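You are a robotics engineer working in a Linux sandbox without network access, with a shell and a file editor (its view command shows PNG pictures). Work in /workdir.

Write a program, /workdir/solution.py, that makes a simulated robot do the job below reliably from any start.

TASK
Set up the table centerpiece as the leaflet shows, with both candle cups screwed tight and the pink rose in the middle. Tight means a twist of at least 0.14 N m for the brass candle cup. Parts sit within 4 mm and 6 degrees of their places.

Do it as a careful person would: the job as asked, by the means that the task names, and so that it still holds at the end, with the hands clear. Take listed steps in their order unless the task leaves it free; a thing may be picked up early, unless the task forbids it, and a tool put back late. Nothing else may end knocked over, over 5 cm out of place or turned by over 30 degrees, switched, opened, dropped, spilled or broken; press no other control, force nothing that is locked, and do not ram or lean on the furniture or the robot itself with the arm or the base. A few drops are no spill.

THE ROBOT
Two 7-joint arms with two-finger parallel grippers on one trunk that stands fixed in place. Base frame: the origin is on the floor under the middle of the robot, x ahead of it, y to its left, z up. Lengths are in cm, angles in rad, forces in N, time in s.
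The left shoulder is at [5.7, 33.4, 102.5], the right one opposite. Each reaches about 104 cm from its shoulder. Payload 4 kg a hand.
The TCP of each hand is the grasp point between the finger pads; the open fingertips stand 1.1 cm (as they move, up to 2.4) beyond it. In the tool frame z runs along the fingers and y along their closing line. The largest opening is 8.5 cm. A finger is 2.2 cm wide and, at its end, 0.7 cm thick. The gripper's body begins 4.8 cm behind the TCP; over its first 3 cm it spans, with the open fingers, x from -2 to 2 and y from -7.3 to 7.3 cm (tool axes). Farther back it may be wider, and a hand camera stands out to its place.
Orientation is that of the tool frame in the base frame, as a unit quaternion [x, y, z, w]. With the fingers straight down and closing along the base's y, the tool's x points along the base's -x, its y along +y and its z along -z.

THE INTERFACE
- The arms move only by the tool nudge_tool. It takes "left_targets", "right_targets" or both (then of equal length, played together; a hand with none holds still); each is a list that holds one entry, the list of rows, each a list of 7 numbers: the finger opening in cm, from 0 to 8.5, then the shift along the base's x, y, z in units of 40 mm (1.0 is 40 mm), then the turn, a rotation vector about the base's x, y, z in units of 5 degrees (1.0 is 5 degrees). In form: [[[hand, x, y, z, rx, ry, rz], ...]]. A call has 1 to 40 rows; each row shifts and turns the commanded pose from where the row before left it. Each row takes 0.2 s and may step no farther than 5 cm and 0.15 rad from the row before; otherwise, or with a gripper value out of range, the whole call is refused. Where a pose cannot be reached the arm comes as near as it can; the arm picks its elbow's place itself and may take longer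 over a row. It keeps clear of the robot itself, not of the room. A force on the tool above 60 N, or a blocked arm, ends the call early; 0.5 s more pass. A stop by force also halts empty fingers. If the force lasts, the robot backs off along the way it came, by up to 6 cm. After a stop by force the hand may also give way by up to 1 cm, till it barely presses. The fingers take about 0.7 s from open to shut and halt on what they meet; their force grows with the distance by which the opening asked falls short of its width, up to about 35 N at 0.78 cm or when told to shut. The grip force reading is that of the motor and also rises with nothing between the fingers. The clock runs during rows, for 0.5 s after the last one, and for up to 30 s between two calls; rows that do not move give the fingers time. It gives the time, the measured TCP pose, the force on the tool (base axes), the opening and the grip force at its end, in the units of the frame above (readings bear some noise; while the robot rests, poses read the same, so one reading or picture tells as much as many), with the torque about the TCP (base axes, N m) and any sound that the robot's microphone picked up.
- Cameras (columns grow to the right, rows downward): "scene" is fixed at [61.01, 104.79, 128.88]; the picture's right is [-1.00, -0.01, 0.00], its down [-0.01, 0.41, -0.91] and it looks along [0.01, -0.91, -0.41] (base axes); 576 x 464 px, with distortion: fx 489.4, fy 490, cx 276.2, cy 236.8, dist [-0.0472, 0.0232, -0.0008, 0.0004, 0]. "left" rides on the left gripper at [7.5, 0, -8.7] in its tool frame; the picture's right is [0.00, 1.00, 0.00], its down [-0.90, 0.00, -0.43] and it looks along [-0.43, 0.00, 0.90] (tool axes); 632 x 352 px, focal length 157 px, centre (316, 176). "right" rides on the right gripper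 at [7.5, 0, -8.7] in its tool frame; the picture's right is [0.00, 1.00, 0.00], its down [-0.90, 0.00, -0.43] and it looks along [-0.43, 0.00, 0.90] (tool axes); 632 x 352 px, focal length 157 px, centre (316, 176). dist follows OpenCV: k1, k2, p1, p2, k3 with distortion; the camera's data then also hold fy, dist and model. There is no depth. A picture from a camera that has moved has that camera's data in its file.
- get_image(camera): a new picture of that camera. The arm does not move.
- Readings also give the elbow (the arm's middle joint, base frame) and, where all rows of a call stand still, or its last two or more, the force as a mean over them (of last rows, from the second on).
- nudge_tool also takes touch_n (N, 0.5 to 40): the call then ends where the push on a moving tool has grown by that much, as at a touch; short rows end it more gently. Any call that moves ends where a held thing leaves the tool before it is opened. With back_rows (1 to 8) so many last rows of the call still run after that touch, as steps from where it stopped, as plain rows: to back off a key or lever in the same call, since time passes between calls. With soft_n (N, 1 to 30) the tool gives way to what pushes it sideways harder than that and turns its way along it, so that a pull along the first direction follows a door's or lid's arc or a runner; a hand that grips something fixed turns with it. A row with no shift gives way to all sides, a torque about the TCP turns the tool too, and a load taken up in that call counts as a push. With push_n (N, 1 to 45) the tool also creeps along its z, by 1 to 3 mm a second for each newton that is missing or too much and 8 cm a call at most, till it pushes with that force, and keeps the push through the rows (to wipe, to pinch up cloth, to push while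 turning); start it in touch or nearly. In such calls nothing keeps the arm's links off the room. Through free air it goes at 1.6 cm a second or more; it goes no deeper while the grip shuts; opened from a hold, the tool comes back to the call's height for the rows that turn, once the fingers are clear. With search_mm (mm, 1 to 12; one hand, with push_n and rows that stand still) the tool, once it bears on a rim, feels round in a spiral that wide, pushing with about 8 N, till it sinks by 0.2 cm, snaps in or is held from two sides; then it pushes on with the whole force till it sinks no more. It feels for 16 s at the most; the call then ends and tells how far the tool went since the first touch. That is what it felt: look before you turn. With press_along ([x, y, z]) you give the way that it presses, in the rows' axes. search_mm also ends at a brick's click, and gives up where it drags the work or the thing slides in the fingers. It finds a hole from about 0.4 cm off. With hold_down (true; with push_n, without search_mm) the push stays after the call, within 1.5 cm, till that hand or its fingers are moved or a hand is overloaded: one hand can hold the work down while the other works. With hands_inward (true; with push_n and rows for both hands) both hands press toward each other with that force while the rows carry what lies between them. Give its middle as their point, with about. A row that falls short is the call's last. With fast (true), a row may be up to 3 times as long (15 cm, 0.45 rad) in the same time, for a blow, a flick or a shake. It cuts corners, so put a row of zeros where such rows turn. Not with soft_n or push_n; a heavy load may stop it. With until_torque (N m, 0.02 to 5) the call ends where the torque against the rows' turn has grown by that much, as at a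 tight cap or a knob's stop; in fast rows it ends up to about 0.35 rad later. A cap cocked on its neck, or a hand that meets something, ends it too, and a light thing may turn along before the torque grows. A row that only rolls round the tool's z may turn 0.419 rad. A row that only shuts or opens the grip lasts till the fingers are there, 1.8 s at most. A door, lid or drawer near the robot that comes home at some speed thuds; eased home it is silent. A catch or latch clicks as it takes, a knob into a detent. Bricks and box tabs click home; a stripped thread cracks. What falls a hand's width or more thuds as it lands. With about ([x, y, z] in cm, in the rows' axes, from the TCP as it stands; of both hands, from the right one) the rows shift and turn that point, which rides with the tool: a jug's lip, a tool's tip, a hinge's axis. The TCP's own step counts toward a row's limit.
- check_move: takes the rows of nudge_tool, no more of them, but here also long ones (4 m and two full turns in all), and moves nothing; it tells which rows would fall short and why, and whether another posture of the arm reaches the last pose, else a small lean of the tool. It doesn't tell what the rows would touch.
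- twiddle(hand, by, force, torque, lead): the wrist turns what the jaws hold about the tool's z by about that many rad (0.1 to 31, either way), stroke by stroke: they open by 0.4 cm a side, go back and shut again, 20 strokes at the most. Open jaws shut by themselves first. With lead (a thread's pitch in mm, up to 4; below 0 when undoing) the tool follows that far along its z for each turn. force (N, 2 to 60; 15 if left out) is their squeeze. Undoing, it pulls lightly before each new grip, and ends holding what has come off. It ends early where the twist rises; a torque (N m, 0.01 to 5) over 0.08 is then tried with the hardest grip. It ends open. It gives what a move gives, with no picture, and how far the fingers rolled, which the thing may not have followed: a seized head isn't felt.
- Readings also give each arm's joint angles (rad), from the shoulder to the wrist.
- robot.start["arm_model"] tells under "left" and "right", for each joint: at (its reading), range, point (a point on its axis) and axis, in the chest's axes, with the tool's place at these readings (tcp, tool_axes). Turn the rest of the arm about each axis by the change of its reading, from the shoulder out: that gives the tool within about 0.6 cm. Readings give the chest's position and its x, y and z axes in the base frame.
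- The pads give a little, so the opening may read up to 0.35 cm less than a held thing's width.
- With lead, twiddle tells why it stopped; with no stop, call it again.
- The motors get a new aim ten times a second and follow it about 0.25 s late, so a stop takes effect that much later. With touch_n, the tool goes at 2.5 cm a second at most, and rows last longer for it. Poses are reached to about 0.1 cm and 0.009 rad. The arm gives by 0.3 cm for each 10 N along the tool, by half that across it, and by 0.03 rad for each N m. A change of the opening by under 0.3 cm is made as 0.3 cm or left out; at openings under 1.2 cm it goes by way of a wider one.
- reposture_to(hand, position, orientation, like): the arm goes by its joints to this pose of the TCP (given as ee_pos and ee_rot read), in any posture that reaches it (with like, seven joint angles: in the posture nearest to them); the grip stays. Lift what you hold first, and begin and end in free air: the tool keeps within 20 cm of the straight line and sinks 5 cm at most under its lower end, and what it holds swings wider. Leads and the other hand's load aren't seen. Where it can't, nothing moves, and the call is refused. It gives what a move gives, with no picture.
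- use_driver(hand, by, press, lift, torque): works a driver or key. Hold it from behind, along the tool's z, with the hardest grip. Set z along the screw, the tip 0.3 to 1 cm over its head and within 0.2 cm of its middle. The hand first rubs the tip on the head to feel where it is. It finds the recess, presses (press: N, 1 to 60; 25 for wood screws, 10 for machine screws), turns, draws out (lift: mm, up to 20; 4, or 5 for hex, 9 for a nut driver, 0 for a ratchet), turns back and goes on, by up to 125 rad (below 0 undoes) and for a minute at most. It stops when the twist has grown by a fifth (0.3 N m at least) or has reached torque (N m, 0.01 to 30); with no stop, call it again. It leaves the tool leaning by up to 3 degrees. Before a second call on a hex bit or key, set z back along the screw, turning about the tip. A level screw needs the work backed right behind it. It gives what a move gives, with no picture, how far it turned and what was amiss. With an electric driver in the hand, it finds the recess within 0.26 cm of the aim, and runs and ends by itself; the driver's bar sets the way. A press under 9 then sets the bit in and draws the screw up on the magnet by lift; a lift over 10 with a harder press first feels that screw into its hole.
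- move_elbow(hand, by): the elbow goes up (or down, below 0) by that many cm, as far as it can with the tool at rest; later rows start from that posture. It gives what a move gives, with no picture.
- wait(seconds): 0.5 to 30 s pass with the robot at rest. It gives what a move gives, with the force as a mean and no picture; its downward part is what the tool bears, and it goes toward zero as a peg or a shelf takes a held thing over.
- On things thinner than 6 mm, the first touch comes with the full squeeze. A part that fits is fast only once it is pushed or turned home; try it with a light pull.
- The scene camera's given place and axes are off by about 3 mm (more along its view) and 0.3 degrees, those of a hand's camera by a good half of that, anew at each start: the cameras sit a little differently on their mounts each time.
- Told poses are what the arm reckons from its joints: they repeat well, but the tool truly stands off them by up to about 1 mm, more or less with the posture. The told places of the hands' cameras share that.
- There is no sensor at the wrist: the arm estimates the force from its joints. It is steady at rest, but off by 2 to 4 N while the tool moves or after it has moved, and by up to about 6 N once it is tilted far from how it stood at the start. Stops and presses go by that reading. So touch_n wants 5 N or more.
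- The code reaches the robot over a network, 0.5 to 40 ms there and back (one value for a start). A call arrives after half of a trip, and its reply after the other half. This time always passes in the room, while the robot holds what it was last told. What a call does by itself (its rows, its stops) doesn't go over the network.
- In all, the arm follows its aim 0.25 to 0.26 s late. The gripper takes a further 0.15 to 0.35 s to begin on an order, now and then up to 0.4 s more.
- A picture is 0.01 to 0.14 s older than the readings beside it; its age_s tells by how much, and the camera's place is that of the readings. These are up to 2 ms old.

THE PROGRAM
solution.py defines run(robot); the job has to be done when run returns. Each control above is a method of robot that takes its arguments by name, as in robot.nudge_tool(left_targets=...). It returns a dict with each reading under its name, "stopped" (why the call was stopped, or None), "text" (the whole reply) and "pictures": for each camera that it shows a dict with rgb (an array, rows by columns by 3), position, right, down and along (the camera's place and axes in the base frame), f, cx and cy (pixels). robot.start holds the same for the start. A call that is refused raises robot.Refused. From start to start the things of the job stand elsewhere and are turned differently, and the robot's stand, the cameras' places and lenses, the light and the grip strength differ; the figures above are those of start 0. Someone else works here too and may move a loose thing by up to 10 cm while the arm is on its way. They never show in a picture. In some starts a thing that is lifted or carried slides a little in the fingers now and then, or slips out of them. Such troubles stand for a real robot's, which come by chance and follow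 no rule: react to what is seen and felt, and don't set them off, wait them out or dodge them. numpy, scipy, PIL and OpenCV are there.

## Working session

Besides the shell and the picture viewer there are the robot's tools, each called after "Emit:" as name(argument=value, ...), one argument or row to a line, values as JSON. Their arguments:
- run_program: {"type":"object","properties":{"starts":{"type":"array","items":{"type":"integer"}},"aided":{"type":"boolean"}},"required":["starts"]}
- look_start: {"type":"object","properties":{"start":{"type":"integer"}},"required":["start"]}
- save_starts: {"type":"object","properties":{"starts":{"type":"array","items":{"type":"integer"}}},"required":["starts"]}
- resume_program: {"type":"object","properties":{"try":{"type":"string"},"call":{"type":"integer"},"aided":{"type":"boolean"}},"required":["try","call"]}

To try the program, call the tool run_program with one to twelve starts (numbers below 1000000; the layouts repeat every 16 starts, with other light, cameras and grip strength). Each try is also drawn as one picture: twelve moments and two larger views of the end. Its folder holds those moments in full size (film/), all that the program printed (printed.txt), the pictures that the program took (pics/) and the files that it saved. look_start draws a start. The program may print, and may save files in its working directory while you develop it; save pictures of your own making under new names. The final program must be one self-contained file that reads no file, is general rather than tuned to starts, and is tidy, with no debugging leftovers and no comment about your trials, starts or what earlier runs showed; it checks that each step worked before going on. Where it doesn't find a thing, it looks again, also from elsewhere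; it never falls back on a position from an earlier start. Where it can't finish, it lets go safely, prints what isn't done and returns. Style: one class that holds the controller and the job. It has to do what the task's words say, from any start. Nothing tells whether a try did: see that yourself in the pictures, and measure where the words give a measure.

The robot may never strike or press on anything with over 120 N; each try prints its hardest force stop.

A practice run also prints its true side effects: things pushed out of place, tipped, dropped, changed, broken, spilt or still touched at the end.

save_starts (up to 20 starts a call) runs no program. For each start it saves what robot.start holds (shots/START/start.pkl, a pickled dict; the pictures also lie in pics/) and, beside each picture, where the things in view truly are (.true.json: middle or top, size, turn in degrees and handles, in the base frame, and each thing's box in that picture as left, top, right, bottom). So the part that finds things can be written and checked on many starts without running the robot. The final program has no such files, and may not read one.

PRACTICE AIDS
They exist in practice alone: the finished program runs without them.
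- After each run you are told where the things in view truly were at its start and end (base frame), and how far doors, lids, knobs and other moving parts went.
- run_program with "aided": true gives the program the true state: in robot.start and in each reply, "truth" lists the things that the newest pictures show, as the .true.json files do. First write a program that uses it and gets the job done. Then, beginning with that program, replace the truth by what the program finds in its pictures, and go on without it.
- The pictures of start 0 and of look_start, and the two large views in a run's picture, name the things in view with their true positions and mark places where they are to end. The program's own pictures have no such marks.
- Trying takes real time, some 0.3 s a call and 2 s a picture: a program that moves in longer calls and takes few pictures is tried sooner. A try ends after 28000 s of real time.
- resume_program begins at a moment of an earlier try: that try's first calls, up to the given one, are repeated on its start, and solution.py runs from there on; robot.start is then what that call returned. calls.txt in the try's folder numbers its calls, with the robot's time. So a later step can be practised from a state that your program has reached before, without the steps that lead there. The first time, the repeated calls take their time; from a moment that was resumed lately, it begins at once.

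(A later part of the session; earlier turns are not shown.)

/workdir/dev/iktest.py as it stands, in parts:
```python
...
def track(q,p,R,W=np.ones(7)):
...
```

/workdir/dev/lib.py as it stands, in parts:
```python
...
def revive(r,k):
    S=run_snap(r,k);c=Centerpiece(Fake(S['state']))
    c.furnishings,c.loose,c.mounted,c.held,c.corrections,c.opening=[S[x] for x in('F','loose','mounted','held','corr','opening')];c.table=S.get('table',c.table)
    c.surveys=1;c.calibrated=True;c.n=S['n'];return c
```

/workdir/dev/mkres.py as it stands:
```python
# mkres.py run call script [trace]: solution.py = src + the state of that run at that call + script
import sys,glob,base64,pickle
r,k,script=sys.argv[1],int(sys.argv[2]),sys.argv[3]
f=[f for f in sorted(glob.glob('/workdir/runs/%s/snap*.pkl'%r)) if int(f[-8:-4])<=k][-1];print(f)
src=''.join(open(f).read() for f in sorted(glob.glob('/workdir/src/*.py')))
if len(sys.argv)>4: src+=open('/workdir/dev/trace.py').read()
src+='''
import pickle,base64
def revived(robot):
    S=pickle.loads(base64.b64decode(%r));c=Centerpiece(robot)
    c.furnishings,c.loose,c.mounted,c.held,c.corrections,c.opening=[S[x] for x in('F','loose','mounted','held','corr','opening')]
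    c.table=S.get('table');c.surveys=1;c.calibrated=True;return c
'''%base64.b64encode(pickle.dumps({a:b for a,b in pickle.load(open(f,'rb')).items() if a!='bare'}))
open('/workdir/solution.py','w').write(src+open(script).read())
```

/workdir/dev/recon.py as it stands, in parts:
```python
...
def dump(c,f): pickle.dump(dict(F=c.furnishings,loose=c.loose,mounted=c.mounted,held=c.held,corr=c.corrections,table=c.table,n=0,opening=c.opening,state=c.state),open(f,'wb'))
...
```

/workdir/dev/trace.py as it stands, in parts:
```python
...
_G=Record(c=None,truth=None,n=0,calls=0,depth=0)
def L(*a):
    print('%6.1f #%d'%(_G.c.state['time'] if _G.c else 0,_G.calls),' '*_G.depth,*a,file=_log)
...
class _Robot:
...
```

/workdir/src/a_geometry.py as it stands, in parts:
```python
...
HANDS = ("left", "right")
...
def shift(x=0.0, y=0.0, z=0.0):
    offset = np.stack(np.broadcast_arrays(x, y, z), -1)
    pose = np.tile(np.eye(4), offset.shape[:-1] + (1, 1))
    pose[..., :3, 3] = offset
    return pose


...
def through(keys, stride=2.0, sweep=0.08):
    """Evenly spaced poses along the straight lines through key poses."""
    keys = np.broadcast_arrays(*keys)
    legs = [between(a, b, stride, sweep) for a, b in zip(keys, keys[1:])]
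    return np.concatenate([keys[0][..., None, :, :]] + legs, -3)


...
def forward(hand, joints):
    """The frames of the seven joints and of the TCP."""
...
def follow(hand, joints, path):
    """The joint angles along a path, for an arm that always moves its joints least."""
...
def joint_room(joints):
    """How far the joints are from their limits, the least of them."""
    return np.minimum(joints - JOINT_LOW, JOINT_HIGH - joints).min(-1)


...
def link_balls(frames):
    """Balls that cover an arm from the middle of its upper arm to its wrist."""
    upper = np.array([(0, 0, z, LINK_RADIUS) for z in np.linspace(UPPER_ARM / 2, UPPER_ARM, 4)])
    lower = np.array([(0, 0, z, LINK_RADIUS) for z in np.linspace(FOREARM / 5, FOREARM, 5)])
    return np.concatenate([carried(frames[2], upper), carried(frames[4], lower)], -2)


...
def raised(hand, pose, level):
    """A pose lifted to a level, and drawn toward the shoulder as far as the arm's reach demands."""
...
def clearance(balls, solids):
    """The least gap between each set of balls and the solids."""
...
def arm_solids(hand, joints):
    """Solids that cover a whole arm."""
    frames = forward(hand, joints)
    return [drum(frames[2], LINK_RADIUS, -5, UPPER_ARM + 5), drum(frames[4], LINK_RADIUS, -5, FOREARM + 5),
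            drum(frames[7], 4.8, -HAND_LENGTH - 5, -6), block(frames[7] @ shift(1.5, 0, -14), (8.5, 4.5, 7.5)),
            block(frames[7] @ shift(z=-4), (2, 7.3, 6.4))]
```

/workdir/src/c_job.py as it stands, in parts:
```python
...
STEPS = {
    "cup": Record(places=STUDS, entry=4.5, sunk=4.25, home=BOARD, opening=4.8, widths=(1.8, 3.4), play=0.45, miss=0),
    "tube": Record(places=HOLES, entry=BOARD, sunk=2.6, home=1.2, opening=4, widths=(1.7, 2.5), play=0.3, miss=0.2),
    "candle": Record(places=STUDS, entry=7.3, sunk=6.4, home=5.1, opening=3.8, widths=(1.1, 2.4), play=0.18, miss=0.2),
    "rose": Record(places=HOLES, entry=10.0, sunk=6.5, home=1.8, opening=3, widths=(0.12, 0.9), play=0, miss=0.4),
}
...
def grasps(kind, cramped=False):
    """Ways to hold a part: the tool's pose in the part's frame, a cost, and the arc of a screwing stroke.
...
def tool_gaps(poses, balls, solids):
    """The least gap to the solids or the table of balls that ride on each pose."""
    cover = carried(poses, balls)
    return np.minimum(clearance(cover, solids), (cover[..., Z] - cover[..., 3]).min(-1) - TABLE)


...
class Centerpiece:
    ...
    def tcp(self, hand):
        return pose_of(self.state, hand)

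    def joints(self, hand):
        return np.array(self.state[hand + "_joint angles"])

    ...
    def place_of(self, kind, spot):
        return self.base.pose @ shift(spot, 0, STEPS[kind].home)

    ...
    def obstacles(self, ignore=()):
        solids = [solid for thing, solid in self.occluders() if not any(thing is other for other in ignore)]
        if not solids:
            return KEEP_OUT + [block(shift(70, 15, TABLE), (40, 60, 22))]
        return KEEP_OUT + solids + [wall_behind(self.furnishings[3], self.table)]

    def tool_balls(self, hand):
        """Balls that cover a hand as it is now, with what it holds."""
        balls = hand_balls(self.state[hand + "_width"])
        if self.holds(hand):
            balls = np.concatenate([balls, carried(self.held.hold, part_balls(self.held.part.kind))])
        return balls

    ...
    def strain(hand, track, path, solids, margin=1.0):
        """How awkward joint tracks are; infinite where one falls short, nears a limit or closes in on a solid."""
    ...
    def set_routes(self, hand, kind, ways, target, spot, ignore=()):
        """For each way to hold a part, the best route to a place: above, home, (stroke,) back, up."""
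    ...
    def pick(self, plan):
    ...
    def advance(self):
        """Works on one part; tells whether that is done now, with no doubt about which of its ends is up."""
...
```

```bash
cd /workdir/dev && cat > u1.py <<'EOF'
from recon import *
c=revive('r081_start343',0)
for k,st in STEPS.items():
    for spot in st.places:
        if k!='rose' or spot==7: c.mounted[k,spot]=Record(kind=k,pose=c.place_of(k,spot),done=True,pink=False,doubtful=False)
c.loose=[t for t in c.loose if t.kind=='rose' and t.pose[2,2]<0.5]
dump(c,'/workdir/runs/r081_start343/snap0445.pkl')
h='right';solids=c.obstacles()+arm_solids('left',c.joints('left'))
fr=forward(h,c.joints(h));print(link_balls(fr));print([round(float(clearance(link_balls(fr),[s])),1) for s in solids])
print(tool_gaps(c.tcp(h),c.tool_balls(h),solids))
for rise in (2,5,10,16):
    path=through([c.tcp(h),raised(h,c.tcp(h),c.tcp(h)[2,3]+rise)]);tr=follow(h,c.joints(h),path)
    print(rise,clearance(link_balls(forward(h,tr)),solids),tool_gaps(path,c.tool_balls(h),solids),joint_room(tr), c.strain(h,tr,path,solids))
# planned routes
del c.mounted['rose',7]
ways=grasps('rose')
R=c.set_routes(h,'rose',ways,c.place_of('rose',7.),7.)
for g,r in sorted(R.items(),key=lambda p:p[1].cost)[:40]:
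    print(g,'%.1f'%r.cost,r.keys[-1][:3,3],r.keys[-1][:3,2],r.track[-1],forward(h,r.track[-1])[3][:3,3])
EOF
python u1.py
```

```text
[[  4.09 -12.87 108.43   5.3 ]
 [  3.06  -6.22 110.41   5.3 ]
 [  2.03   0.43 112.39   5.3 ]
 [  1.01   7.08 114.36   5.3 ]
 [  6.81   7.67 111.69   5.3 ]
 [ 12.91   7.94 110.22   5.3 ]
 [ 19.02   8.22 108.75   5.3 ]
 [ 25.12   8.5  107.28   5.3 ]
 [ 31.23   8.77 105.81   5.3 ]]
[-10.3, 27.0, 29.8, 99.0, 99.0, 99.0, 99.0, 99.0, 99.0, 99.0, 99.0, 99.0, 99.0, 99.0, 99.0, 99.0, 99.0, 99.0, 99.0, 99.0, 99.0, 99.0, 99.0, 99.0, 46.0, 15.8, 99.0, 99.0, 99.0, 99.0]
2.6326482940955027
2 [-10.27 -10.56 -10.91] [2.63 3.03 3.65] [0.44 0.47 0.49] inf
5 [-10.27 -10.79 -11.18 -11.08] [2.63 3.42 4.66 6.08] [0.44 0.48 0.53 0.58] inf
10 [-10.27 -10.79 -11.18 -11.08 -10.96 -10.8  -10.59] [ 2.63  3.42  4.66  6.08  7.6   9.17 23.26] [0.44 0.48 0.53 0.58 0.63 0.68 0.74] inf
16 [-10.27 -10.83 -11.17 -11.06 -10.92 -10.74 -10.49 -10.17  -9.74  -9.16] [ 2.63  3.5   4.84  6.38  8.02  9.7  23.26 23.26 23.26 23.26] [0.44 0.49 0.54 0.59 0.64 0.7  0.76 0.83 0.91 0.93] inf
20 0.1 [53.75 25.44 94.36] [ 0.8  0.6 -0.1] [ 1.02  0.96 -0.03  1.8  -0.45 -1.12  0.19] [ 24.9   -4.19 126.69]
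4 0.1 [53.75 25.44 93.56] [ 0.8  0.6 -0.1] [ 1.03  0.98 -0.03  1.8  -0.44 -1.14  0.18] [ 25.09  -3.8  126.06]
2 0.1 [53.71 25.41 95.23] [ 0.76  0.57 -0.31] [ 0.97  0.82 -0.11  1.76 -0.58 -0.79  0.38] [ 24.47  -8.35 131.19]
0 0.1 [54.02 25.63 95.1 ] [ 0.76  0.57 -0.31] [ 0.96  0.83 -0.11  1.75 -0.58 -0.78  0.39] [ 24.67  -8.24 130.97]
22 0.2 [53.43 25.2  94.4 ] [ 0.8  0.6 -0.1] [ 1.03  0.95 -0.03  1.81 -0.45 -1.13  0.18] [ 24.75  -4.22 126.83]
18 0.2 [53.71 25.41 96.03] [ 0.76  0.57 -0.31] [ 0.96  0.8  -0.11  1.76 -0.6  -0.78  0.4 ] [ 24.31  -8.8  131.68]
16 0.2 [54.02 25.63 95.9 ] [ 0.76  0.57 -0.31] [ 0.96  0.81 -0.11  1.75 -0.59 -0.77  0.41] [ 24.52  -8.69 131.45]
6 0.2 [53.43 25.2  93.6 ] [ 0.8  0.6 -0.1] [ 1.03  0.97 -0.03  1.81 -0.45 -1.15  0.18] [ 24.94  -3.82 126.21]
21 0.3 [53.75 25.44 94.36] [ 0.8  0.6 -0.1] [ 0.66  1.08 -0.62  1.78 -0.35 -1.31 -2.51] [ 36.21 -11.27 122.18]
23 0.3 [53.43 25.2  94.4 ] [ 0.8  0.6 -0.1] [ 0.66  1.08 -0.62  1.8  -0.36 -1.32 -2.51] [ 36.15 -11.3  122.3 ]
34 0.4 [53.71 25.41 93.73] [ 0.76  0.57 -0.31] [ 0.97  0.85 -0.09  1.76 -0.56 -0.81  0.35] [ 24.77  -7.51 130.25]
5 0.4 [53.75 25.44 93.56] [ 0.8  0.6 -0.1] [ 0.66  1.1  -0.61  1.78 -0.34 -1.32 -2.52] [ 36.37 -10.95 121.57]
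7 0.4 [53.43 25.2  93.6 ] [ 0.8  0.6 -0.1] [ 0.66  1.1  -0.61  1.79 -0.35 -1.33 -2.52] [ 36.31 -10.97 121.69]
38 0.5 [53.43 25.2  92.1 ] [ 0.8  0.6 -0.1] [ 1.03  1.01 -0.03  1.8  -0.44 -1.17  0.16] [ 25.3   -3.11 125.  ]
32 0.5 [54.02 25.63 93.6 ] [ 0.76  0.57 -0.31] [ 0.97  0.86 -0.1   1.75 -0.56 -0.81  0.36] [ 24.96  -7.41 130.03]
1 0.5 [54.02 25.63 95.1 ] [ 0.76  0.57 -0.31] [ 0.61  0.96 -0.69  1.73 -0.61 -1.02 -2.33] [ 34.97 -14.14 126.53]
3 0.5 [53.71 25.41 95.23] [ 0.76  0.57 -0.31] [ 0.61  0.96 -0.69  1.75 -0.61 -1.02 -2.33] [ 34.87 -14.25 126.73]
17 0.5 [54.02 25.63 95.9 ] [ 0.76  0.57 -0.31] [ 0.61  0.95 -0.7   1.73 -0.62 -1.01 -2.31] [ 34.74 -14.46 127.04]
19 0.5 [53.71 25.41 96.03] [ 0.76  0.57 -0.31] [ 0.61  0.94 -0.7   1.74 -0.62 -1.01 -2.31] [ 34.65 -14.58 127.24]
36 0.7 [52.95 26.78 92.06] [ 0.9   0.42 -0.1 ] [ 0.84  1.16 -0.57  1.61 -0.63 -1.43  0.67] [ 32.5   -4.96 119.33]
39 0.7 [52.59 26.62 92.1 ] [ 0.9   0.42 -0.1 ] [ 0.85  1.16 -0.58  1.62 -0.63 -1.44 -2.47] [ 32.4   -4.93 119.45]
37 0.8 [52.95 26.78 92.06] [ 0.9   0.42 -0.1 ] [ 0.84  1.16 -0.57  1.61 -0.63 -1.43 -2.47] [ 32.5   -4.96 119.33]
35 0.8 [53.71 25.41 93.73] [ 0.76  0.57 -0.31] [ 0.62  0.99 -0.68  1.75 -0.58 -1.04 -2.35] [ 35.27 -13.63 125.74]
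24 0.9 [52.93 26.77 93.05] [0.91 0.42 0.07] [ 1.17  1.15 -0.02  1.6  -0.77 -1.36  0.29] [ 21.92   1.9  119.84]
33 0.9 [54.02 25.63 93.6 ] [ 0.76  0.57 -0.31] [ 0.62  0.99 -0.68  1.74 -0.58 -1.04 -2.35] [ 35.37 -13.53 125.54]
26 0.9 [53.42 25.18 93.02] [0.8  0.6  0.07] [ 1.04  1.11 -0.02  1.77 -0.41 -1.41  0.12] [ 26.14  -1.12 121.22]
8 1.1 [52.93 26.77 92.25] [0.91 0.42 0.07] [ 1.17  1.16 -0.02  1.59 -0.76 -1.37  0.28] [ 22.04   2.18 119.16]
10 1.1 [52.57 26.61 92.22] [0.91 0.42 0.07] [ 1.18  1.16 -0.02  1.6  -0.77 -1.38  0.27] [ 21.85   2.22 119.23]
66 1.1 [53.71 25.41 93.29] [ 0.76  0.57 -0.31] [ 0.99  0.86 -0.06  1.76 -0.55 -0.81  0.32] [ 24.32  -6.95 130.03]
64 1.1 [54.02 25.63 93.29] [ 0.76  0.57 -0.31] [ 0.99  0.86 -0.06  1.75 -0.55 -0.8   0.33] [ 24.47  -6.91 129.89]
50 1.1 [53.71 25.41 93.29] [ 0.76  0.57 -0.31] [ 0.99  0.86 -0.08  1.76 -0.55 -0.81  0.33] [ 24.58  -7.1  130.  ]
48 1.1 [54.02 25.63 93.29] [ 0.76  0.57 -0.31] [ 0.98  0.86 -0.08  1.75 -0.55 -0.81  0.34] [ 24.73  -7.06 129.86]
68 1.2 [52.95 26.78 91.76] [ 0.9   0.42 -0.1 ] [ 0.85  1.16 -0.57  1.61 -0.63 -1.43  0.67] [ 32.46  -4.81 119.15]
52 1.2 [52.95 26.78 91.76] [ 0.9   0.42 -0.1 ] [ 0.85  1.16 -0.57  1.61 -0.63 -1.43  0.67] [ 32.5   -4.83 119.13]
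70 1.2 [52.59 26.62 91.76] [ 0.9   0.42 -0.1 ] [ 0.85  1.16 -0.57  1.62 -0.63 -1.44  0.66] [ 32.36  -4.76 119.24]
54 1.2 [52.59 26.62 91.76] [ 0.9   0.42 -0.1 ] [ 0.85  1.16 -0.57  1.62 -0.63 -1.44  0.66] [ 32.4   -4.78 119.21]
69 1.2 [52.95 26.78 91.76] [ 0.9   0.42 -0.1 ] [ 0.85  1.16 -0.57  1.61 -0.63 -1.43 -2.48] [ 32.46  -4.81 119.15]
53 1.3 [52.95 26.78 91.76] [ 0.9   0.42 -0.1 ] [ 0.85  1.16 -0.57  1.61 -0.63 -1.43 -2.47] [ 32.5   -4.83 119.13]
71 1.3 [52.59 26.62 91.76] [ 0.9   0.42 -0.1 ] [ 0.85  1.16 -0.57  1.62 -0.63 -1.44 -2.48] [ 32.36  -4.76 119.24]
55 1.3 [52.59 26.62 91.76] [ 0.9   0.42 -0.1 ] [ 0.85  1.16 -0.57  1.62 -0.63 -1.44 -2.48] [ 32.4   -4.78 119.21]
```

```bash
cd /workdir && python - <<'EOF'
import cv2,numpy as np,glob
d='runs/081_start343/film/';fs=sorted(glob.glob(d+'*.png'));print(fs)
cv2.imwrite('v/a.png',np.hstack([cv2.imread(f) for f in fs[9:12]]))
EOF
```

```text
['runs/081_start343/film/00_0s.png', 'runs/081_start343/film/01_87s.png', 'runs/081_start343/film/02_159s.png', 'runs/081_start343/film/03_307s.png', 'runs/081_start343/film/04_486s.png', 'runs/081_start343/film/05_544s.png', 'runs/081_start343/film/06_586s.png', 'runs/081_start343/film/07_644s.png', 'runs/081_start343/film/08_696s.png', 'runs/081_start343/film/09_730s.png', 'runs/081_start343/film/10_767s.png', 'runs/081_start343/film/11_802s.png']
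```

View /workdir/v/a.png

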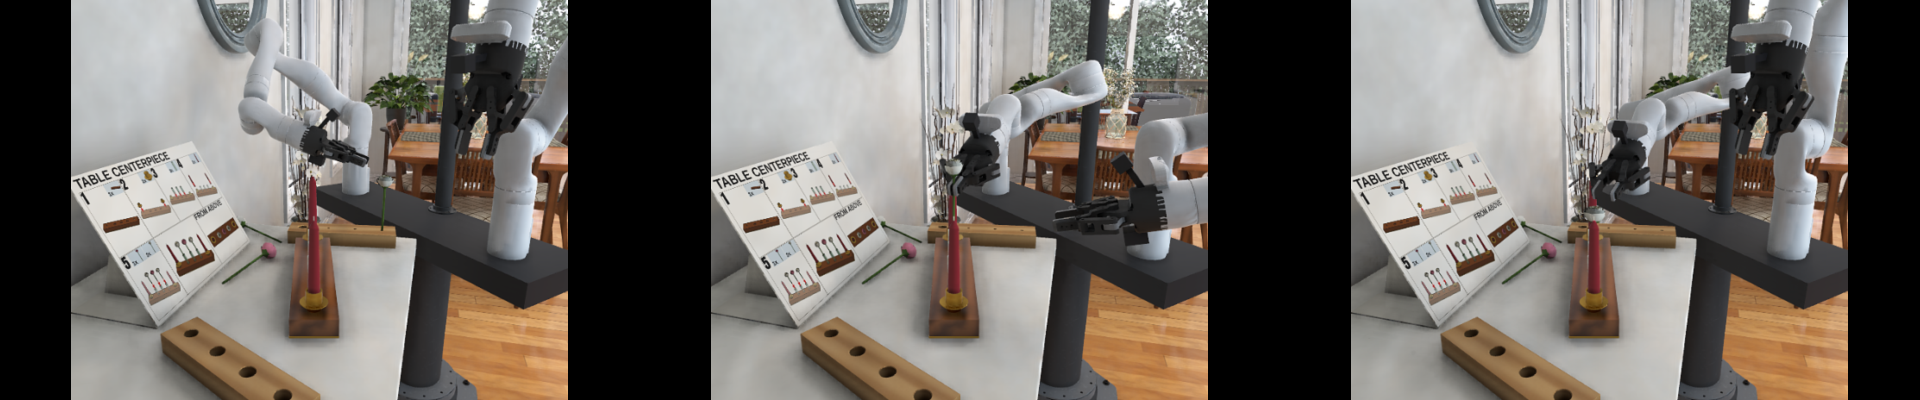

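```bash
cd /workdir && sed -n 370,420p runs/081_start343/calls.txt | tr '\n' ';'; ls runs/081_start343/pics/*.png | tail -30 | xargs -n1 basename | tr '\n' ' '; for f in $(ls runs/081_start343/pics/*right.json | tail -8); do echo $f; cut -c1-200 $f; echo; done
```

```text
370 676.6 s nudge_tool;371 678.3 s nudge_tool;372 680.0 s nudge_tool;373 687.1 s nudge_tool;374 691.8 s nudge_tool;375 691.8 s get_image;376 691.9 s get_image;377 691.9 s get_image;378 694.6 s nudge_tool;379 695.9 s nudge_tool;380 695.9 s get_image;381 695.9 s get_image;382 696.0 s get_image;383 697.2 s nudge_tool;384 697.2 s get_image;385 697.2 s get_image;386 697.3 s get_image;387 698.8 s nudge_tool;388 703.6 s nudge_tool;389 704.9 s nudge_tool;390 706.4 s nudge_tool;391 707.3 s nudge_tool;392 707.3 s get_image;393 707.4 s get_image;394 707.4 s get_image;395 721.5 s nudge_tool;396 722.8 s nudge_tool;397 724.5 s nudge_tool;398 726.5 s reposture_to;399 728.5 s reposture_to;400 730.2 s nudge_tool;401 730.3 s get_image;402 730.3 s get_image;403 731.7 s nudge_tool;404 731.7 s get_image;405 731.8 s get_image;406 732.8 s nudge_tool;407 735.3 s nudge_tool;408 736.6 s nudge_tool;409 738.3 s nudge_tool;410 739.6 s nudge_tool;411 741.4 s nudge_tool;412 743.3 s reposture_to;413 745.2 s reposture_to;414 747.1 s reposture_to;415 749.2 s reposture_to;416 752.0 s nudge_tool;417 753.1 s nudge_tool;418 755.6 s reposture_to;419 757.9 s reposture_to;420 760.2 s reposture_to;400_left.png 401_scene.png 409_left.png 410_scene.png 411_right.png 414_left.png 415_scene.png 416_right.png 418_left.png 419_scene.png 420_right.png 426_left.png 427_scene.png 428_right.png 435_right.png 436_scene.png 438_right.png 439_scene.png 457_right.png 458_scene.png 459_left.png 462_right.png 463_scene.png 464_left.png 467_right.png 468_scene.png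 469_left.png 475_right.png 476_scene.png 477_left.png runs/081_start343/pics/420_right.json
{"position": [46.94, -6.11, 103.68], "right": [0.9942, -0.1074, -0.0027], "down": [-0.0902, -0.8205, -0.5645], "along": [0.0584, 0.5615, -0.8255], "f": 157.2, "cx": 316.0, "cy": 176.0, "age_s": 0.039}

runs/081_start343/pics/428_right.json
{"position": [46.94, -6.12, 103.68], "right": [0.9942, -0.1075, -0.0026], "down": [-0.0902, -0.8205, -0.5645], "along": [0.0585, 0.5615, -0.8255], "f": 157.2, "cx": 316.0, "cy": 176.0, "age_s": 0.026}

runs/081_start343/pics/435_right.json
{"position": [37.1, 2.24, 106.04], "right": [0.7409, 0.6716, 0.009], "down": [0.4728, -0.5119, -0.7173], "along": [-0.4771, 0.5356, -0.6968], "f": 157.2, "cx": 316.0, "cy": 176.0, "age_s": 0.031}

runs/081_start343/pics/438_right.json
{"position": [37.2, 2.39, 99.15], "right": [0.741, 0.6715, 0.0088], "down": [0.4731, -0.5127, -0.7164], "along": [-0.4765, 0.535, -0.6977], "f": 157.2, "cx": 316.0, "cy": 176.0, "age_s": 0.028}

runs/081_start343/pics/457_right.json
{"position": [53.76, 25.67, 112.86], "right": [0.589, -0.8081, -0.0003], "down": [-0.5582, -0.4066, -0.7232], "along": [0.5843, 0.4261, -0.6907], "f": 157.2, "cx": 316.0, "cy": 176.0, "age_s": 0.041}

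runs/081_start343/pics/462_right.json
{"position": [53.82, 25.52, 107.5], "right": [0.5959, -0.803, -0.0033], "down": [-0.552, -0.4066, -0.728], "along": [0.5833, 0.4355, -0.6857], "f": 157.2, "cx": 316.0, "cy": 176.0, "age_s": 0.027}

runs/081_start343/pics/467_right.json
{"position": [53.78, 25.68, 99.81], "right": [0.5891, -0.808, 0.0062], "down": [-0.5541, -0.4097, -0.7247], "along": [0.588, 0.4234, -0.6891], "f": 157.2, "cx": 316.0, "cy": 176.0, "age_s": 0.028}

runs/081_start343/pics/475_right.json
{"position": [50.05, 22.84, 105.5], "right": [0.5976, -0.8018, -0.0001], "down": [-0.5694, -0.4242, -0.7041], "along": [0.5645, 0.4208, -0.7101], "f": 157.2, "cx": 316.0, "cy": 176.0, "age_s": 0.034}
```

```bash
cd /workdir/dev && cat > u2.py <<'EOF'
from recon import *
c=revive('r081_start343',0)
for k,st in STEPS.items():
    for spot in st.places:
        if k!='rose': c.mounted[k,spot]=Record(kind=k,pose=c.place_of(k,spot),done=True,pink=False,doubtful=False)
c.loose=[t for t in c.loose if t.kind=='rose']
c.opening={'left':3.8,'right':3.8}
dump(c,'/workdir/runs/r081_start343/snap0394.pkl')
EOF
python u2.py; cd ..; cat > /tmp/s1.py <<'EOF'
def run(robot):
    rb=_Robot(robot);_G.c=c=revived(rb)
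    oc=c.call
    def call(control,**k):
        oc(control,**k)
        for h in HANDS:
            if k.get('hand')==h or h+'_targets' in k: L('   J',c.joints(h),'E',np.array(c.state[h+'_elbow']),'like',np.array(k.get('like',[])))
    c.call=call
    ot=c.travel
    def travel(route):
        L('TRAVEL',route.hand,route.track[0],route.track[-1]);ot(route)
    c.travel=travel
    try: print(c.advance())
    except Exception: print(_tb.format_exc()[-900:])
EOF
python dev/mkres.py r081_start343 394 /tmp/s1.py trace
```

```text
/workdir/runs/r081_start343/snap0394.pkl
```

Emit:
resume_program(
  try="081_start343",
  call=394,
)

```text
start 343: the program ran to its end; ended at 777 s after 46 calls; force stops 0; side effects: none; picture: runs/083_start343/film.png
truly, at the start (base frame, cm): centerpiece base middle [56.5, 23.8, 76.2], turned -119.0 degrees; glass tube vase middle [74.5, 19.1, 78.4], turned 128.0 degrees; white silk rose middle [28.7, 11.9, 83.4], turned -127.0 degrees; glass tube vase middle [77.9, 23.2, 78.4], turned 95.0 degrees; pink silk rose middle [65.3, 9.6, 75.2], turned -63.0 degrees; glass tube vase middle [91.6, 27.4, 78.4], turned 14.0 degrees; white silk rose middle [54.9, -9.3, 75.2], turned 23.0 degrees; red taper candle middle [84.9, 34.1, 82.7], turned -162.0 degrees; red taper candle middle [45.5, -0.8, 82.7], turned -127.0 degrees; brass candle cup middle [46.8, 33.7, 75.8], turned -51.0 degrees; brass candle cup middle [36.0, 25.8, 75.8], turned 49.0 degrees; rose holder middle [37.1, 5.6, 75.8], turned -127.0 degrees
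truly, at the end (base frame, cm): centerpiece base middle [56.4, 23.9, 76.2], turned -119.0 degrees; glass tube vase middle [53.0, 17.7, 79.6], turned 118.0 degrees; white silk rose middle [60.3, 29.6, 84.6], turned -66.0 degrees; glass tube vase middle [59.9, 29.9, 79.6], turned 72.0 degrees; pink silk rose middle [65.3, 9.6, 75.2], turned -63.0 degrees; glass tube vase middle [56.4, 23.9, 79.6], turned -45.0 degrees; white silk rose middle [54.9, -9.3, 75.2], turned 23.0 degrees; red taper candle middle [48.8, 10.4, 86.6], turned 104.0 degrees; red taper candle middle [64.0, 37.4, 86.6], turned -67.0 degrees; brass candle cup middle [48.8, 10.4, 79.5], turned -8.0 degrees; brass candle cup middle [64.0, 37.4, 79.5], turned 88.0 degrees; rose holder middle [37.1, 5.6, 75.8], turned -127.0 degrees; vase holder middle [81.6, 44.1, 75.8], turned -162.0 degrees; centerpiece leaflet middle [80.5, 2.9, 87.3], turned -135.0 degrees
True
```

```bash
cd /workdir && cut -c1-210 runs/083_start343/log.txt | head -70
```

```text
 707.4 #0  > choose rose
 707.4 #0  < choose left rose@[28.56 11.98 83.47] t1.0 sup0.67 -> 7.0 h12.0 t84 c2.1 arc0 cpu7.2
 707.4 #0  > pick 
 719.2 #1   . r 20  [ 41.97 -29.96 106.98] w3.80 F [ 1.2 -1.6 -0.7] T [ 0.3   0.03 -0.02]  
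 719.2 #1      J [ 0.36 -0.03  0.31  1.83 -0.03  1.13  0.21] E [  5.2  -33.9  144.52] like []
 720.3 #2   . l 2  [47.91 16.73 96.09] w3.00 F [ 4.7 -0.4  1.3] T [-0.11  0.42 -0.68]  
 720.3 #2      J [-1.01  1.46 -1.74  1.96  0.81  0.79  0.72] E [ 27.22  69.01 107.7 ] like []
 720.3 #2   TRAVEL left [-0.91  1.3  -1.05  1.88 -0.22  1.23  2.16] [-0.86  1.3  -1.11  2.02 -0.27  1.04  2.15]
 723.1 #3   . l 6  [ 47.95  16.92 112.09] w3.00 F [4.4 0.1 0.7] T [-0.06  0.35 -0.63]  
 723.1 #3      J [-0.99  1.23 -1.99  1.74  0.58  1.01  0.64] E [ 26.6   66.72 117.09] like []
 724.9 #4   . l reposture_to  [ 42.25  16.7  105.87] w3.00 F [5.5 0.6 2.4] T [ 0.22  0.41 -0.52]  
 724.9 #4      J [-0.99  1.19 -1.77  1.78  0.33  1.07  1.01] E [ 26.3  66.2 118.6] like [-0.98  1.2  -1.79  1.78  0.34  1.09  0.99]
 726.5 #5   . l reposture_to  [ 36.98  17.22 103.1 ] w3.00 F [ 4.7  0.4 -0.5] T [-0.26  0.26 -0.49]  
 726.5 #5      J [-0.97  1.17 -1.59  1.81  0.11  1.17  1.34] E [ 26.68  65.49 119.4 ] like [-0.97  1.18 -1.59  1.81  0.11  1.17  1.34]
 728.2 #6   . l reposture_to  [ 33.34  17.89 102.92] w3.00 F [5.  0.4 1.5] T [ 0.26  0.09 -0.51]  
 728.2 #6      J [-0.97  1.15 -1.39  1.84 -0.12  1.25  1.69] E [ 26.8   65.01 120.29] like [-0.97  1.15 -1.39  1.84 -0.13  1.25  1.69]
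 729.9 #7   . l reposture_to  [ 32.31  18.58 104.4 ] w3.00 F [ 3.7 -0.5 -0.5] T [-0.24  0.14 -0.61]  
 729.9 #7      J [-0.96  1.13 -1.2   1.87 -0.35  1.33  2.03] E [ 26.9   64.6  120.91] like [-0.96  1.12 -1.19  1.87 -0.36  1.33  2.04]
 732.0 #8   . l 4  [32.18 18.45 94.6 ] w3.00 F [3.6 1.5 2.1] T [-0.04  0.01 -0.28]  
 732.0 #8      J [-0.92  1.31 -1.06  1.88 -0.21  1.23  2.14] E [ 29.9   65.72 113.91] like []
 732.0 #8   > sight 
 732.0 #9    pic 1 left
 732.0 #10    pic 2 scene
 732.0 #10   < sight rose@[28.49 11.94 83.47] t1.0 sup0.78 cpu0.2
 733.5 #11   . l 4  [32.14 18.46 87.47] w3.00 F [ 2.3 -0.8  3.7] T [ 0.14 -0.14 -0.27]  
 733.5 #11      J [-0.89  1.45 -0.97  1.84 -0.12  1.19  2.21] E [ 31.62  65.91 108.2 ] like []
 733.5 #11   > sight 
 733.5 #12    pic 3 left
 733.5 #13    pic 4 scene
 733.5 #13   < sight rose@[28.48 11.95 83.47] t1.0 sup0.77 cpu0.2
 734.6 #14   . l 2  [31.44 17.19 87.32] w3.00 F [ 3.4 -0.1  2.1] T [ 0.09  0.09 -0.38]  
 734.6 #14      J [-0.88  1.45 -0.97  1.87 -0.12  1.14  2.21] E [ 32.01  65.61 108.  ] like []
 737.1 #15   . l 10 {'touch_n': 9} [29.24 13.27 86.83] w3.00 F [4.5 1.8 2. ] T [ 0.13  0.26 -0.41]  
 737.1 #15      J [-0.82  1.47 -0.97  1.97 -0.14  0.98  2.23] E [ 33.89  64.19 107.29] like []
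 738.6 #16   . l 2  [29.24 13.28 86.83] w0.42 F [4.8 1.7 2.1] T [ 0.15  0.26 -0.45]  
 738.6 #16      J [-0.82  1.47 -0.97  1.97 -0.14  0.98  2.23] E [ 33.89  64.19 107.29] like []
 740.3 #17   . l 6  [29.23 13.28 90.84] w0.42 F [3.5 0.8 3.3] T [ 0.14 -0.02 -0.56]  
 740.3 #17      J [-0.84  1.39 -1.03  2.   -0.19  1.    2.19] E [ 32.9   64.29 110.5 ] like []
 741.6 #18   . l 4  [29.27 13.37 95.79] w0.42 F [3.5 0.8 0.4] T [-0.08  0.17 -0.58]  
 741.6 #18      J [-0.86  1.31 -1.12  2.02 -0.25  1.04  2.13] E [ 31.7   64.41 113.79] like []
 741.6 #18  > route_for_held 
 741.6 #18  < route_for_held 7.0 c1.0 arc0 cpu0.0
 741.6 #18  > mount 
 741.6 #18   TRAVEL left [-1.24  1.16 -1.16  1.84 -0.79  0.68  2.21] [-1.32  1.31 -1.02  1.81 -0.67  0.77  2.32]
 745.4 #19   . l 16  [ 58.95  31.27 102.64] w0.42 F [ 4.9 -0.6 -0.4] T [-0.26  0.13 -0.72]  
 745.4 #19      J [-1.26  1.22 -1.25  1.84 -0.66  0.61  2.1 ] E [ 16.91  70.81 117.59] like []
 745.4 #19   > watch 
 746.6 #20    . r 1  [ 41.96 -30.07 107.13] w3.80 F [ 1.7 -0.8 -0.2] T [ 0.13  0.16 -0.18]  
 746.6 #20       J [ 0.36 -0.03  0.32  1.83 -0.04  1.14  0.23] E [  5.32 -33.89 144.5 ] like []
 748.9 #21    . r reposture_to  [ 53.29  -2.64 113.25] w3.80 F [ 1.  -1.4 -1. ] T [0.03 0.02 0.15]  
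 748.9 #21       J [ 0.52  0.12  0.07  1.75 -0.42  0.56  0.53] E [ 10.5  -31.09 144.28] like [ 0.46  0.12  0.02  1.75 -0.42  0.56  0.53]
 751.3 #22    . r reposture_to  [ 53.71  16.85 122.33] w3.80 F [3.  0.6 0.5] T [-0.24  0.03  0.27]  
 751.3 #22       J [ 0.57  0.26 -0.27  1.66 -0.71 -0.01  0.74] E [ 15.29 -27.71 143.2 ] like [ 0.56  0.26 -0.28  1.66 -0.81 -0.02  0.84]
 753.6 #23    . r reposture_to  [ 50.92  24.07 123.86] w3.80 F [ 2.9 -0.1  1.2] T [-0.18 -0.05  0.44]  
 753.6 #23       J [ 0.69  0.41 -0.54  1.58 -1.22 -0.58  1.16] E [ 18.99 -23.22 141.3 ] like [ 0.66  0.41 -0.57  1.58 -1.2  -0.59  1.16]
 756.0 #24    . r reposture_to  [ 43.1   22.55 114.5 ] w3.80 F [ 0.7 -2.5  1.3] T [-0.03  0.23  0.49]  
 756.0 #24       J [ 0.78  0.55 -0.83  1.49 -1.61 -1.14  1.48] E [ 21.9 -18.5 138.7] like [ 0.76  0.56 -0.86  1.49 -1.6  -1.16  1.47]
 757.7 #25    . r 6  [43.13 22.58 98.43] w3.80 F [0.8 0.4 1.3] T [-0.24 -0.08  0.13]  
 757.7 #25       J [ 0.85  0.75 -0.71  1.74 -1.3  -1.13  1.01] E [ 25.29 -12.1  133.5 ] like []
 757.7 #25   < watch True cpu0.5
 757.7 #25   > gauge 
 757.7 #26    pic 5 left
 757.7 #27    pic 6 scene
 757.7 #28    pic 7 right
 757.7 #28   < gauge False rose@[59.69 30.06 99.21] t0.7 sup0.65 h12.0 t84 | base@[56.31 23.84 76.22] t0.0 sup0.71 cpu0.7
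 760.3 #29   . l 4 {'touch_n': 9} [59.02 31.1  99.16] w0.42 F [4.6 0.3 0.5] T [-0.33  0.07 -0.65]  
 760.3 #29      J [-1.25  1.31 -1.22  1.85 -0.63  0.58  2.15] E [ 17.71  71.7  114.1 ] like []
 761.5 #30   . l 3 {'touch_n': 9} [59.   31.2  97.37] w0.42 F [4.1 1.5 0.5] T [-0.15  0.01 -0.64]  
 761.5 #30      J [-1.25  1.34 -1.2   1.83 -0.61  0.59  2.17] E [ 18.1   72.   112.69] like []
 761.5 #30   > gauge 
```

```bash
cd /workdir && cat > /tmp/s1.py <<'EOF'
def run(robot):
    rb=_Robot(robot);_G.c=c=revived(rb)
    oc=c.call
    def call(control,**k):
        oc(control,**k)
        for h in HANDS:
            if k.get('hand')==h or h+'_targets' in k: L('   J',c.joints(h),'E',np.array(c.state[h+'_elbow']),'like',np.array(k.get('like',[])))
    c.call=call
    ot=c.travel
    def travel(route):
        L('TRAVEL',route.hand,route.track[0],route.track[-1]);ot(route)
    c.travel=travel
    op=c.plans
    c.plans=lambda *a,**k:[p for p in op(*a,**k) if p.pick.hand=='right' and p.part.pose[2,2]>0.9]
    try: print(c.advance())
    except Exception: print(_tb.format_exc()[-900:])
EOF
python dev/mkres.py r081_start343 394 /tmp/s1.py trace
```

```text
/workdir/runs/r081_start343/snap0394.pkl
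```

Emit:
resume_program(
  try="081_start343",
  call=394,
)

```text
start 343: the program ran to its end; ended at 780 s after 49 calls; force stops 0; side effects: none; picture: runs/084_start343/film.png
truly, at the start (base frame, cm): centerpiece base middle [56.5, 23.8, 76.2], turned -119.0 degrees; glass tube vase middle [74.5, 19.1, 78.4], turned 128.0 degrees; white silk rose middle [28.7, 11.9, 83.4], turned -127.0 degrees; glass tube vase middle [77.9, 23.2, 78.4], turned 95.0 degrees; pink silk rose middle [65.3, 9.6, 75.2], turned -63.0 degrees; glass tube vase middle [91.6, 27.4, 78.4], turned 14.0 degrees; white silk rose middle [54.9, -9.3, 75.2], turned 23.0 degrees; red taper candle middle [84.9, 34.1, 82.7], turned -162.0 degrees; red taper candle middle [45.5, -0.8, 82.7], turned -127.0 degrees; brass candle cup middle [46.8, 33.7, 75.8], turned -51.0 degrees; brass candle cup middle [36.0, 25.8, 75.8], turned 49.0 degrees; rose holder middle [37.1, 5.6, 75.8], turned -127.0 degrees
truly, at the end (base frame, cm): centerpiece base middle [56.4, 23.9, 76.2], turned -119.0 degrees; glass tube vase middle [53.0, 17.7, 79.6], turned 118.0 degrees; white silk rose middle [59.4, 30.1, 84.6], turned 138.0 degrees; glass tube vase middle [59.9, 29.9, 79.6], turned 72.0 degrees; pink silk rose middle [65.3, 9.6, 75.2], turned -63.0 degrees; glass tube vase middle [56.4, 23.9, 79.6], turned -45.0 degrees; white silk rose middle [54.9, -9.3, 75.2], turned 23.0 degrees; red taper candle middle [48.8, 10.4, 86.6], turned 104.0 degrees; red taper candle middle [64.0, 37.4, 86.6], turned -67.0 degrees; brass candle cup middle [48.8, 10.4, 79.5], turned -8.0 degrees; brass candle cup middle [64.0, 37.4, 79.5], turned 88.0 degrees; rose holder middle [37.1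, 5.6, 75.8], turned -127.0 degrees; centerpiece leaflet middle [80.5, 2.9, 87.3], turned -135.0 degrees; vase holder middle [81.6, 44.1, 75.8], turned -162.0 degrees
False
```

```bash
cd /workdir && cut -c1-210 runs/084_start343/log.txt | grep -v pic | head -70
```

```text
 707.4 #0  > choose rose
 707.4 #0  < choose right rose@[28.56 11.98 83.47] t1.0 sup0.67 -> 7.0 h12.0 t72 c2.1 arc0 cpu7.8
 719.9 #1   . l 21  [ 41.98  50.12 107.02] w3.80 F [ 1.6  0.7 -1.6] T [0.01 0.18 0.08]  
 719.9 #1      J [-1.67  0.5  -1.69  1.75  0.55  1.21 -0.18] E [  2.71  52.5  139.72] like []
 721.2 #2   . r 2  [47.29 -2.38 92.78] w3.00 F [ 3.5 -0.5 -0.4] T [0.03 0.1  0.54]  
 721.2 #2      J [ 0.3   0.64  0.27  2.06 -1.55  1.17  2.62] E [ 30.22 -26.21 136.21] like []
 721.2 #2   TRAVEL right [-0.01  0.94 -0.64  1.64 -0.74  1.19  2.28] [ 0.06  0.93 -0.68  1.71 -0.81  1.06  2.29]
 722.9 #3   . r 4  [ 47.22  -2.41 102.81] w3.00 F [ 2.6 -1.4  1.7] T [-0.07  0.07  0.29]  
 722.9 #3      J [ 0.32  0.41  0.29  1.97 -1.37  1.18  2.28] E [ 22.41 -28.08 140.9 ] like []
 724.9 #4   . r reposture_to  [ 38.54   5.31 105.13] w3.00 F [ 3.4 -0.7  0.4] T [-0.15  0.22  0.3 ]  
 724.9 #4      J [ 0.13  0.55 -0.21  1.74 -1.09  1.29  2.14] E [ 27.8  -30.7  138.41] like [ 0.14  0.55 -0.2   1.74 -1.09  1.3   2.14]
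 726.9 #5   . r reposture_to  [ 33.28   6.7  112.13] w3.00 F [ 3.9  0.2 -0.5] T [0.17 0.15 0.31]  
 726.9 #5      J [-0.06  0.69 -0.72  1.5  -0.8   1.41  1.98] E [ 32.32 -35.19 135.22] like [-0.05  0.69 -0.7   1.5  -0.81  1.42  1.99]
 728.6 #6   . r 6  [33.25  6.76 96.07] w3.00 F [3.3 0.3 0.3] T [-0.04 -0.1   0.37]  
 728.6 #6      J [-0.02  0.95 -0.65  1.64 -0.73  1.19  2.28] E [ 40.1  -34.4  127.21] like []
 728.6 #6   > sight 
 728.6 #8   < sight rose@[28.65 12.02 83.48] t1.0 sup0.79 cpu0.2
 730.1 #9   . r 4  [33.39  6.66 89.12] w3.00 F [3.2 0.3 1.3] T [-0.31 -0.2   0.35]  
 730.1 #9      J [-0.01  1.09 -0.62  1.64 -0.69  1.1   2.37] E [ 43.1  -33.89 122.39] like []
 730.1 #9   > sight 
 730.1 #11   < sight rose@[28.71 11.97 83.48] t1.0 sup0.79 cpu0.2
 731.2 #12   . r 2  [32.48  7.76 88.62] w3.00 F [ 3.8 -0.7  0.7] T [-0.01 -0.2   0.33]  
 731.2 #12      J [ 0.01  1.09 -0.64  1.66 -0.71  1.06  2.38] E [ 43.19 -33.31 122.11] like []
 733.5 #13   . r 9 {'touch_n': 9} [29.56 10.88 87.2 ] w3.00 F [ 4.2 -1.6  2.2] T [-0.08 -0.18  0.21]  
 733.5 #13      J [ 0.08  1.13 -0.65  1.7  -0.76  0.97  2.42] E [ 43.81 -30.7  120.79] like []
 734.9 #14   . r 2  [29.57 10.88 87.2 ] w0.42 F [ 4.4 -1.7  2.3] T [-0.05 -0.16  0.2 ]  
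 734.9 #14      J [ 0.08  1.13 -0.65  1.7  -0.76  0.97  2.42] E [ 43.81 -30.78 120.81] like []
 736.6 #15   . r 6  [29.51 10.86 91.26] w0.42 F [ 4.2 -0.2  0.2] T [-0.09 -0.02  0.28]  
 736.6 #15      J [ 0.06  1.04 -0.68  1.71 -0.77  1.    2.36] E [ 42.19 -31.4  123.89] like []
 737.9 #16   . r 4  [29.77 10.95 96.14] w0.42 F [ 4.6 -0.4  1.5] T [-0.37 -0.19  0.39]  
 737.9 #16      J [ 0.04  0.95 -0.71  1.7  -0.79  1.05  2.27] E [ 39.91 -32.2  127.4 ] like []
 737.9 #16  > route_for_held 
 737.9 #16  < route_for_held 7.0 c0.1 arc0 cpu0.0
 737.9 #16  > mount 
 737.9 #16   TRAVEL right [ 0.99  0.76 -0.    1.52 -0.73 -0.49  0.56] [ 0.96  0.83 -0.11  1.75 -0.56 -0.79  0.38]
 739.6 #17   . r 4  [ 29.67  10.89 106.18] w0.42 F [ 3.3 -0.2 -0.2] T [ 0.02 -0.2   0.19]  
 739.6 #17      J [ 0.02  0.76 -0.75  1.64 -0.82  1.19  2.09] E [ 34.69 -33.1  133.32] like []
 741.5 #18   . r reposture_to  [ 42.23  24.02 108.76] w0.42 F [ 4.1 -0.9  0.6] T [-0.2  -0.03  0.45]  
 741.5 #18      J [ 0.25  0.71 -0.59  1.5  -1.14  0.78  2.09] E [ 32.6  -26.9  134.49] like [ 0.25  0.71 -0.58  1.5  -1.15  0.78  2.1 ]
 743.4 #19   . r reposture_to  [ 53.29  30.45 114.95] w0.42 F [3.  0.7 1.5] T [-0.52  0.05  0.56]  
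 743.4 #19      J [ 0.5   0.65 -0.39  1.37 -1.5   0.39  2.11] E [ 28.5  -21.5  136.11] like [ 0.49  0.65 -0.41  1.37 -1.49  0.38  2.11]
 745.3 #20   . r reposture_to  [ 59.36  31.24 122.08] w0.42 F [ 2.5 -0.2  0.7] T [-0.17 -0.18  0.28]  
 745.3 #20      J [ 0.71  0.6  -0.26  1.23 -1.71 -0.03  2.  ] E [ 24.3  -18.1  137.29] like [ 0.72  0.6  -0.24  1.23 -1.82 -0.03  2.12]
 747.2 #21   . r reposture_to  [ 58.59  29.1  126.95] w0.42 F [ 1.9 -0.6  0.8] T [-0.27 -0.17  0.23]  
 747.2 #21      J [ 0.91  0.55 -0.15  1.1  -2.08 -0.46  2.08] E [ 19.89 -16.1  138.49] like [ 0.95  0.54 -0.07  1.1  -2.16 -0.43  2.13]
 750.0 #22   . r 8  [ 58.61  28.99 103.01] w0.42 F [2.8 0.4 0. ] T [-0.23  0.01  0.33]  
 750.0 #22      J [ 0.96  0.76 -0.05  1.51 -0.75 -0.52  0.61] E [ 23.18  -9.51 132.91] like []
 750.0 #22   > watch 
 751.1 #23    . l 1  [ 41.99  50.11 107.  ] w3.80 F [ 1.3  0.5 -1.9] T [-0.01  0.15  0.08]  
 751.1 #23       J [-1.67  0.5  -1.69  1.75  0.55  1.21 -0.18] E [  2.69  52.5  139.7 ] like []
 753.5 #24    . l reposture_to  [ 41.82  47.01 102.03] w3.80 F [0.6 0.5 0.3] T [-0.14  0.12 -0.07]  
 753.5 #24       J [-1.68  0.67 -1.52  1.81  0.28  1.07  0.42] E [  1.98  58.2  135.91] like [-1.68  0.68 -1.54  1.81  0.3   1.08  0.4 ]
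 756.0 #25    . l reposture_to  [42.82 44.62 99.35] w3.80 F [3.7 0.2 1. ] T [-0.18  0.36 -0.39]  
 756.0 #25       J [-1.69  0.85 -1.39  1.87  0.04  0.95  0.98] E [  1.2   64.   130.61] like [-1.69  0.86 -1.4   1.88  0.06  0.94  0.98]
 758.4 #26    . l reposture_to  [44.53 44.09 97.12] w3.80 F [ 2.8 -0.8  0.7] T [-0.12  0.26 -0.2 ]  
 758.4 #26       J [-1.71  1.05 -1.26  1.94 -0.18  0.81  1.54] E [  0.19  68.71 123.99] like [-1.7   1.04 -1.25  1.94 -0.19  0.81  1.56]
 760.7 #27    . l reposture_to  [46.2  44.94 93.42] w3.80 F [ 3.8 -0.5  0.1] T [-0.4   0.23 -0.53]  
 760.7 #27       J [-1.72  1.23 -1.12  2.01 -0.41  0.67  2.1 ] E [ -0.71  71.88 117.  ] like [-1.71  1.22 -1.11  2.01 -0.44  0.68  2.14]
 761.4 #28    . l 1  [46.19 45.03 93.41] w3.80 F [ 4.1  0.7 -0.2] T [-0.32  0.08 -0.75]  
 761.4 #28       J [-1.73  1.24 -1.13  2.01 -0.41  0.66  2.11] E [ -1.    72.   116.59] like []
 761.4 #28   < watch True cpu0.4
 761.4 #28   > gauge 
 761.4 #31   < gauge False rose@[59.77 29.84 99.24] t0.3 sup0.57 h12.1 t72 | base@[56.32 23.79 76.22] t0.0 sup0.74 cpu0.7
 764.0 #32   . r 4 {'touch_n': 9} [58.52 29.08 99.46] w0.42 F [1.9 0.5 3. ] T [-0.57  0.17  0.23]  
 764.0 #32      J [ 0.94  0.83 -0.08  1.54 -0.67 -0.59  0.54] E [ 24.5   -8.31 131.1 ] like []
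 765.2 #33   . r 3 {'touch_n': 9} [58.62 29.01 97.73] w0.42 F [1.7 0.3 2.1] T [-0.45  0.05  0.2 ]  
 765.2 #33      J [ 0.94  0.85 -0.09  1.54 -0.64 -0.62  0.51] E [ 25.2   -7.8  130.11] like []
 765.2 #33   > gauge 
 765.2 #36   < gauge False rose@[59.83 29.81 93.99] t0.6 sup0.58 h12.1 t73 | base@[56.32 23.79 76.22] t0.0 sup0.76 cpu0.6
 766.9 #37   . r 2 {'touch_n': 9} [58.44 29.13 97.02] w0.42 F [1.2 1.5 1.3] T [-0.25 -0.01  0.09]  
```

```bash
cd /workdir/dev && cat > u3.py <<'EOF'
from recon import *
h='right'
q=np.array([0.95,0.54,-0.07,1.1,-2.16,-0.43,2.13]);top=forward(h,q)[7];goal=shift(z=-24)@top
path=through([top,goal],3,0.11)
print(follow(h,q,path))
rng=np.random.default_rng(0)
for k in range(12):
    q2=follow(h,q+rng.normal(0,0.12,7),np.array([top,top]))[-1];t=follow(h,q2,path);print(q2,'->',t[-1],'min|j6| %.2f jump %.2f'%(np.abs(t[:,5]).min(),np.abs(np.diff(t,axis=0)).max()))
EOF
python u3.py
```

```text
[[ 0.95  0.54 -0.07  1.1  -2.16 -0.43  2.13]
 [ 1.    0.54  0.02  1.18 -2.08 -0.36  2.  ]
 [ 1.06  0.56  0.13  1.24 -1.99 -0.29  1.84]
 [ 1.15  0.58  0.29  1.31 -1.86 -0.2   1.64]
 [ 1.31  0.63  0.56  1.36 -1.67 -0.07  1.31]
 [ 1.35  0.62  0.58  1.47 -1.67 -0.12  1.31]
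 [ 1.35  0.56  0.58  1.54 -1.67 -0.12  1.31]
 [ 1.35  0.56  0.58  1.59 -1.67 -0.12  1.31]
 [ 1.35  0.56  0.58  1.61 -1.67 -0.12  1.31]
 [ 1.35  0.56  0.58  1.63 -1.67 -0.12  1.31]]
[ 1.    0.54  0.03  1.1  -2.25 -0.4   2.18] -> [ 1.61  1.09  1.26  1.55 -2.47  0.43  1.53] min|j6| 0.02 jump 0.30
[ 0.91  0.54 -0.15  1.1  -2.09 -0.45  2.09] -> [ 1.    0.76  0.02  1.52 -0.72 -0.49  0.55] min|j6| 0.18 jump 0.36
[ 0.92  0.54 -0.13  1.1  -2.11 -0.45  2.1 ] -> [ 1.    0.76  0.03  1.52 -0.72 -0.48  0.54] min|j6| 0.15 jump 0.40
[ 0.96  0.54 -0.04  1.1  -2.19 -0.42  2.14] -> [ 1.62  1.11  1.29  1.55 -2.44  0.44  1.48] min|j6| 0.05 jump 0.42
[ 0.93  0.54 -0.11  1.1  -2.13 -0.44  2.11] -> [ 1.    0.76  0.02  1.52 -0.72 -0.48  0.54] min|j6| 0.12 jump 0.42
[ 0.93  0.54 -0.11  1.1  -2.12 -0.44  2.11] -> [ 1.    0.76  0.03  1.52 -0.72 -0.48  0.54] min|j6| 0.13 jump 0.43
[ 1.02  0.54  0.05  1.1  -2.28 -0.39  2.2 ] -> [ 1.6   1.08  1.23  1.55 -2.49  0.41  1.58] min|j6| 0.02 jump 0.25
[ 0.91  0.54 -0.15  1.1  -2.09 -0.45  2.1 ] -> [ 1.    0.76  0.02  1.52 -0.72 -0.49  0.55] min|j6| 0.18 jump 0.37
[ 0.94  0.54 -0.08  1.1  -2.15 -0.43  2.12] -> [ 1.01  0.76  0.03  1.52 -0.72 -0.48  0.54] min|j6| 0.09 jump 0.57
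[ 0.88  0.55 -0.2   1.1  -2.05 -0.47  2.08] -> [ 0.97  0.76 -0.02  1.52 -0.73 -0.5   0.58] min|j6| 0.23 jump 0.30
[ 0.92  0.54 -0.13  1.1  -2.11 -0.45  2.1 ] -> [ 1.    0.76  0.03  1.52 -0.72 -0.48  0.54] min|j6| 0.15 jump 0.40
[ 1.01  0.54  0.04  1.1  -2.27 -0.4   2.19] -> [ 1.6   1.09  1.24  1.55 -2.48  0.42  1.56] min|j6| 0.02 jump 0.27
```

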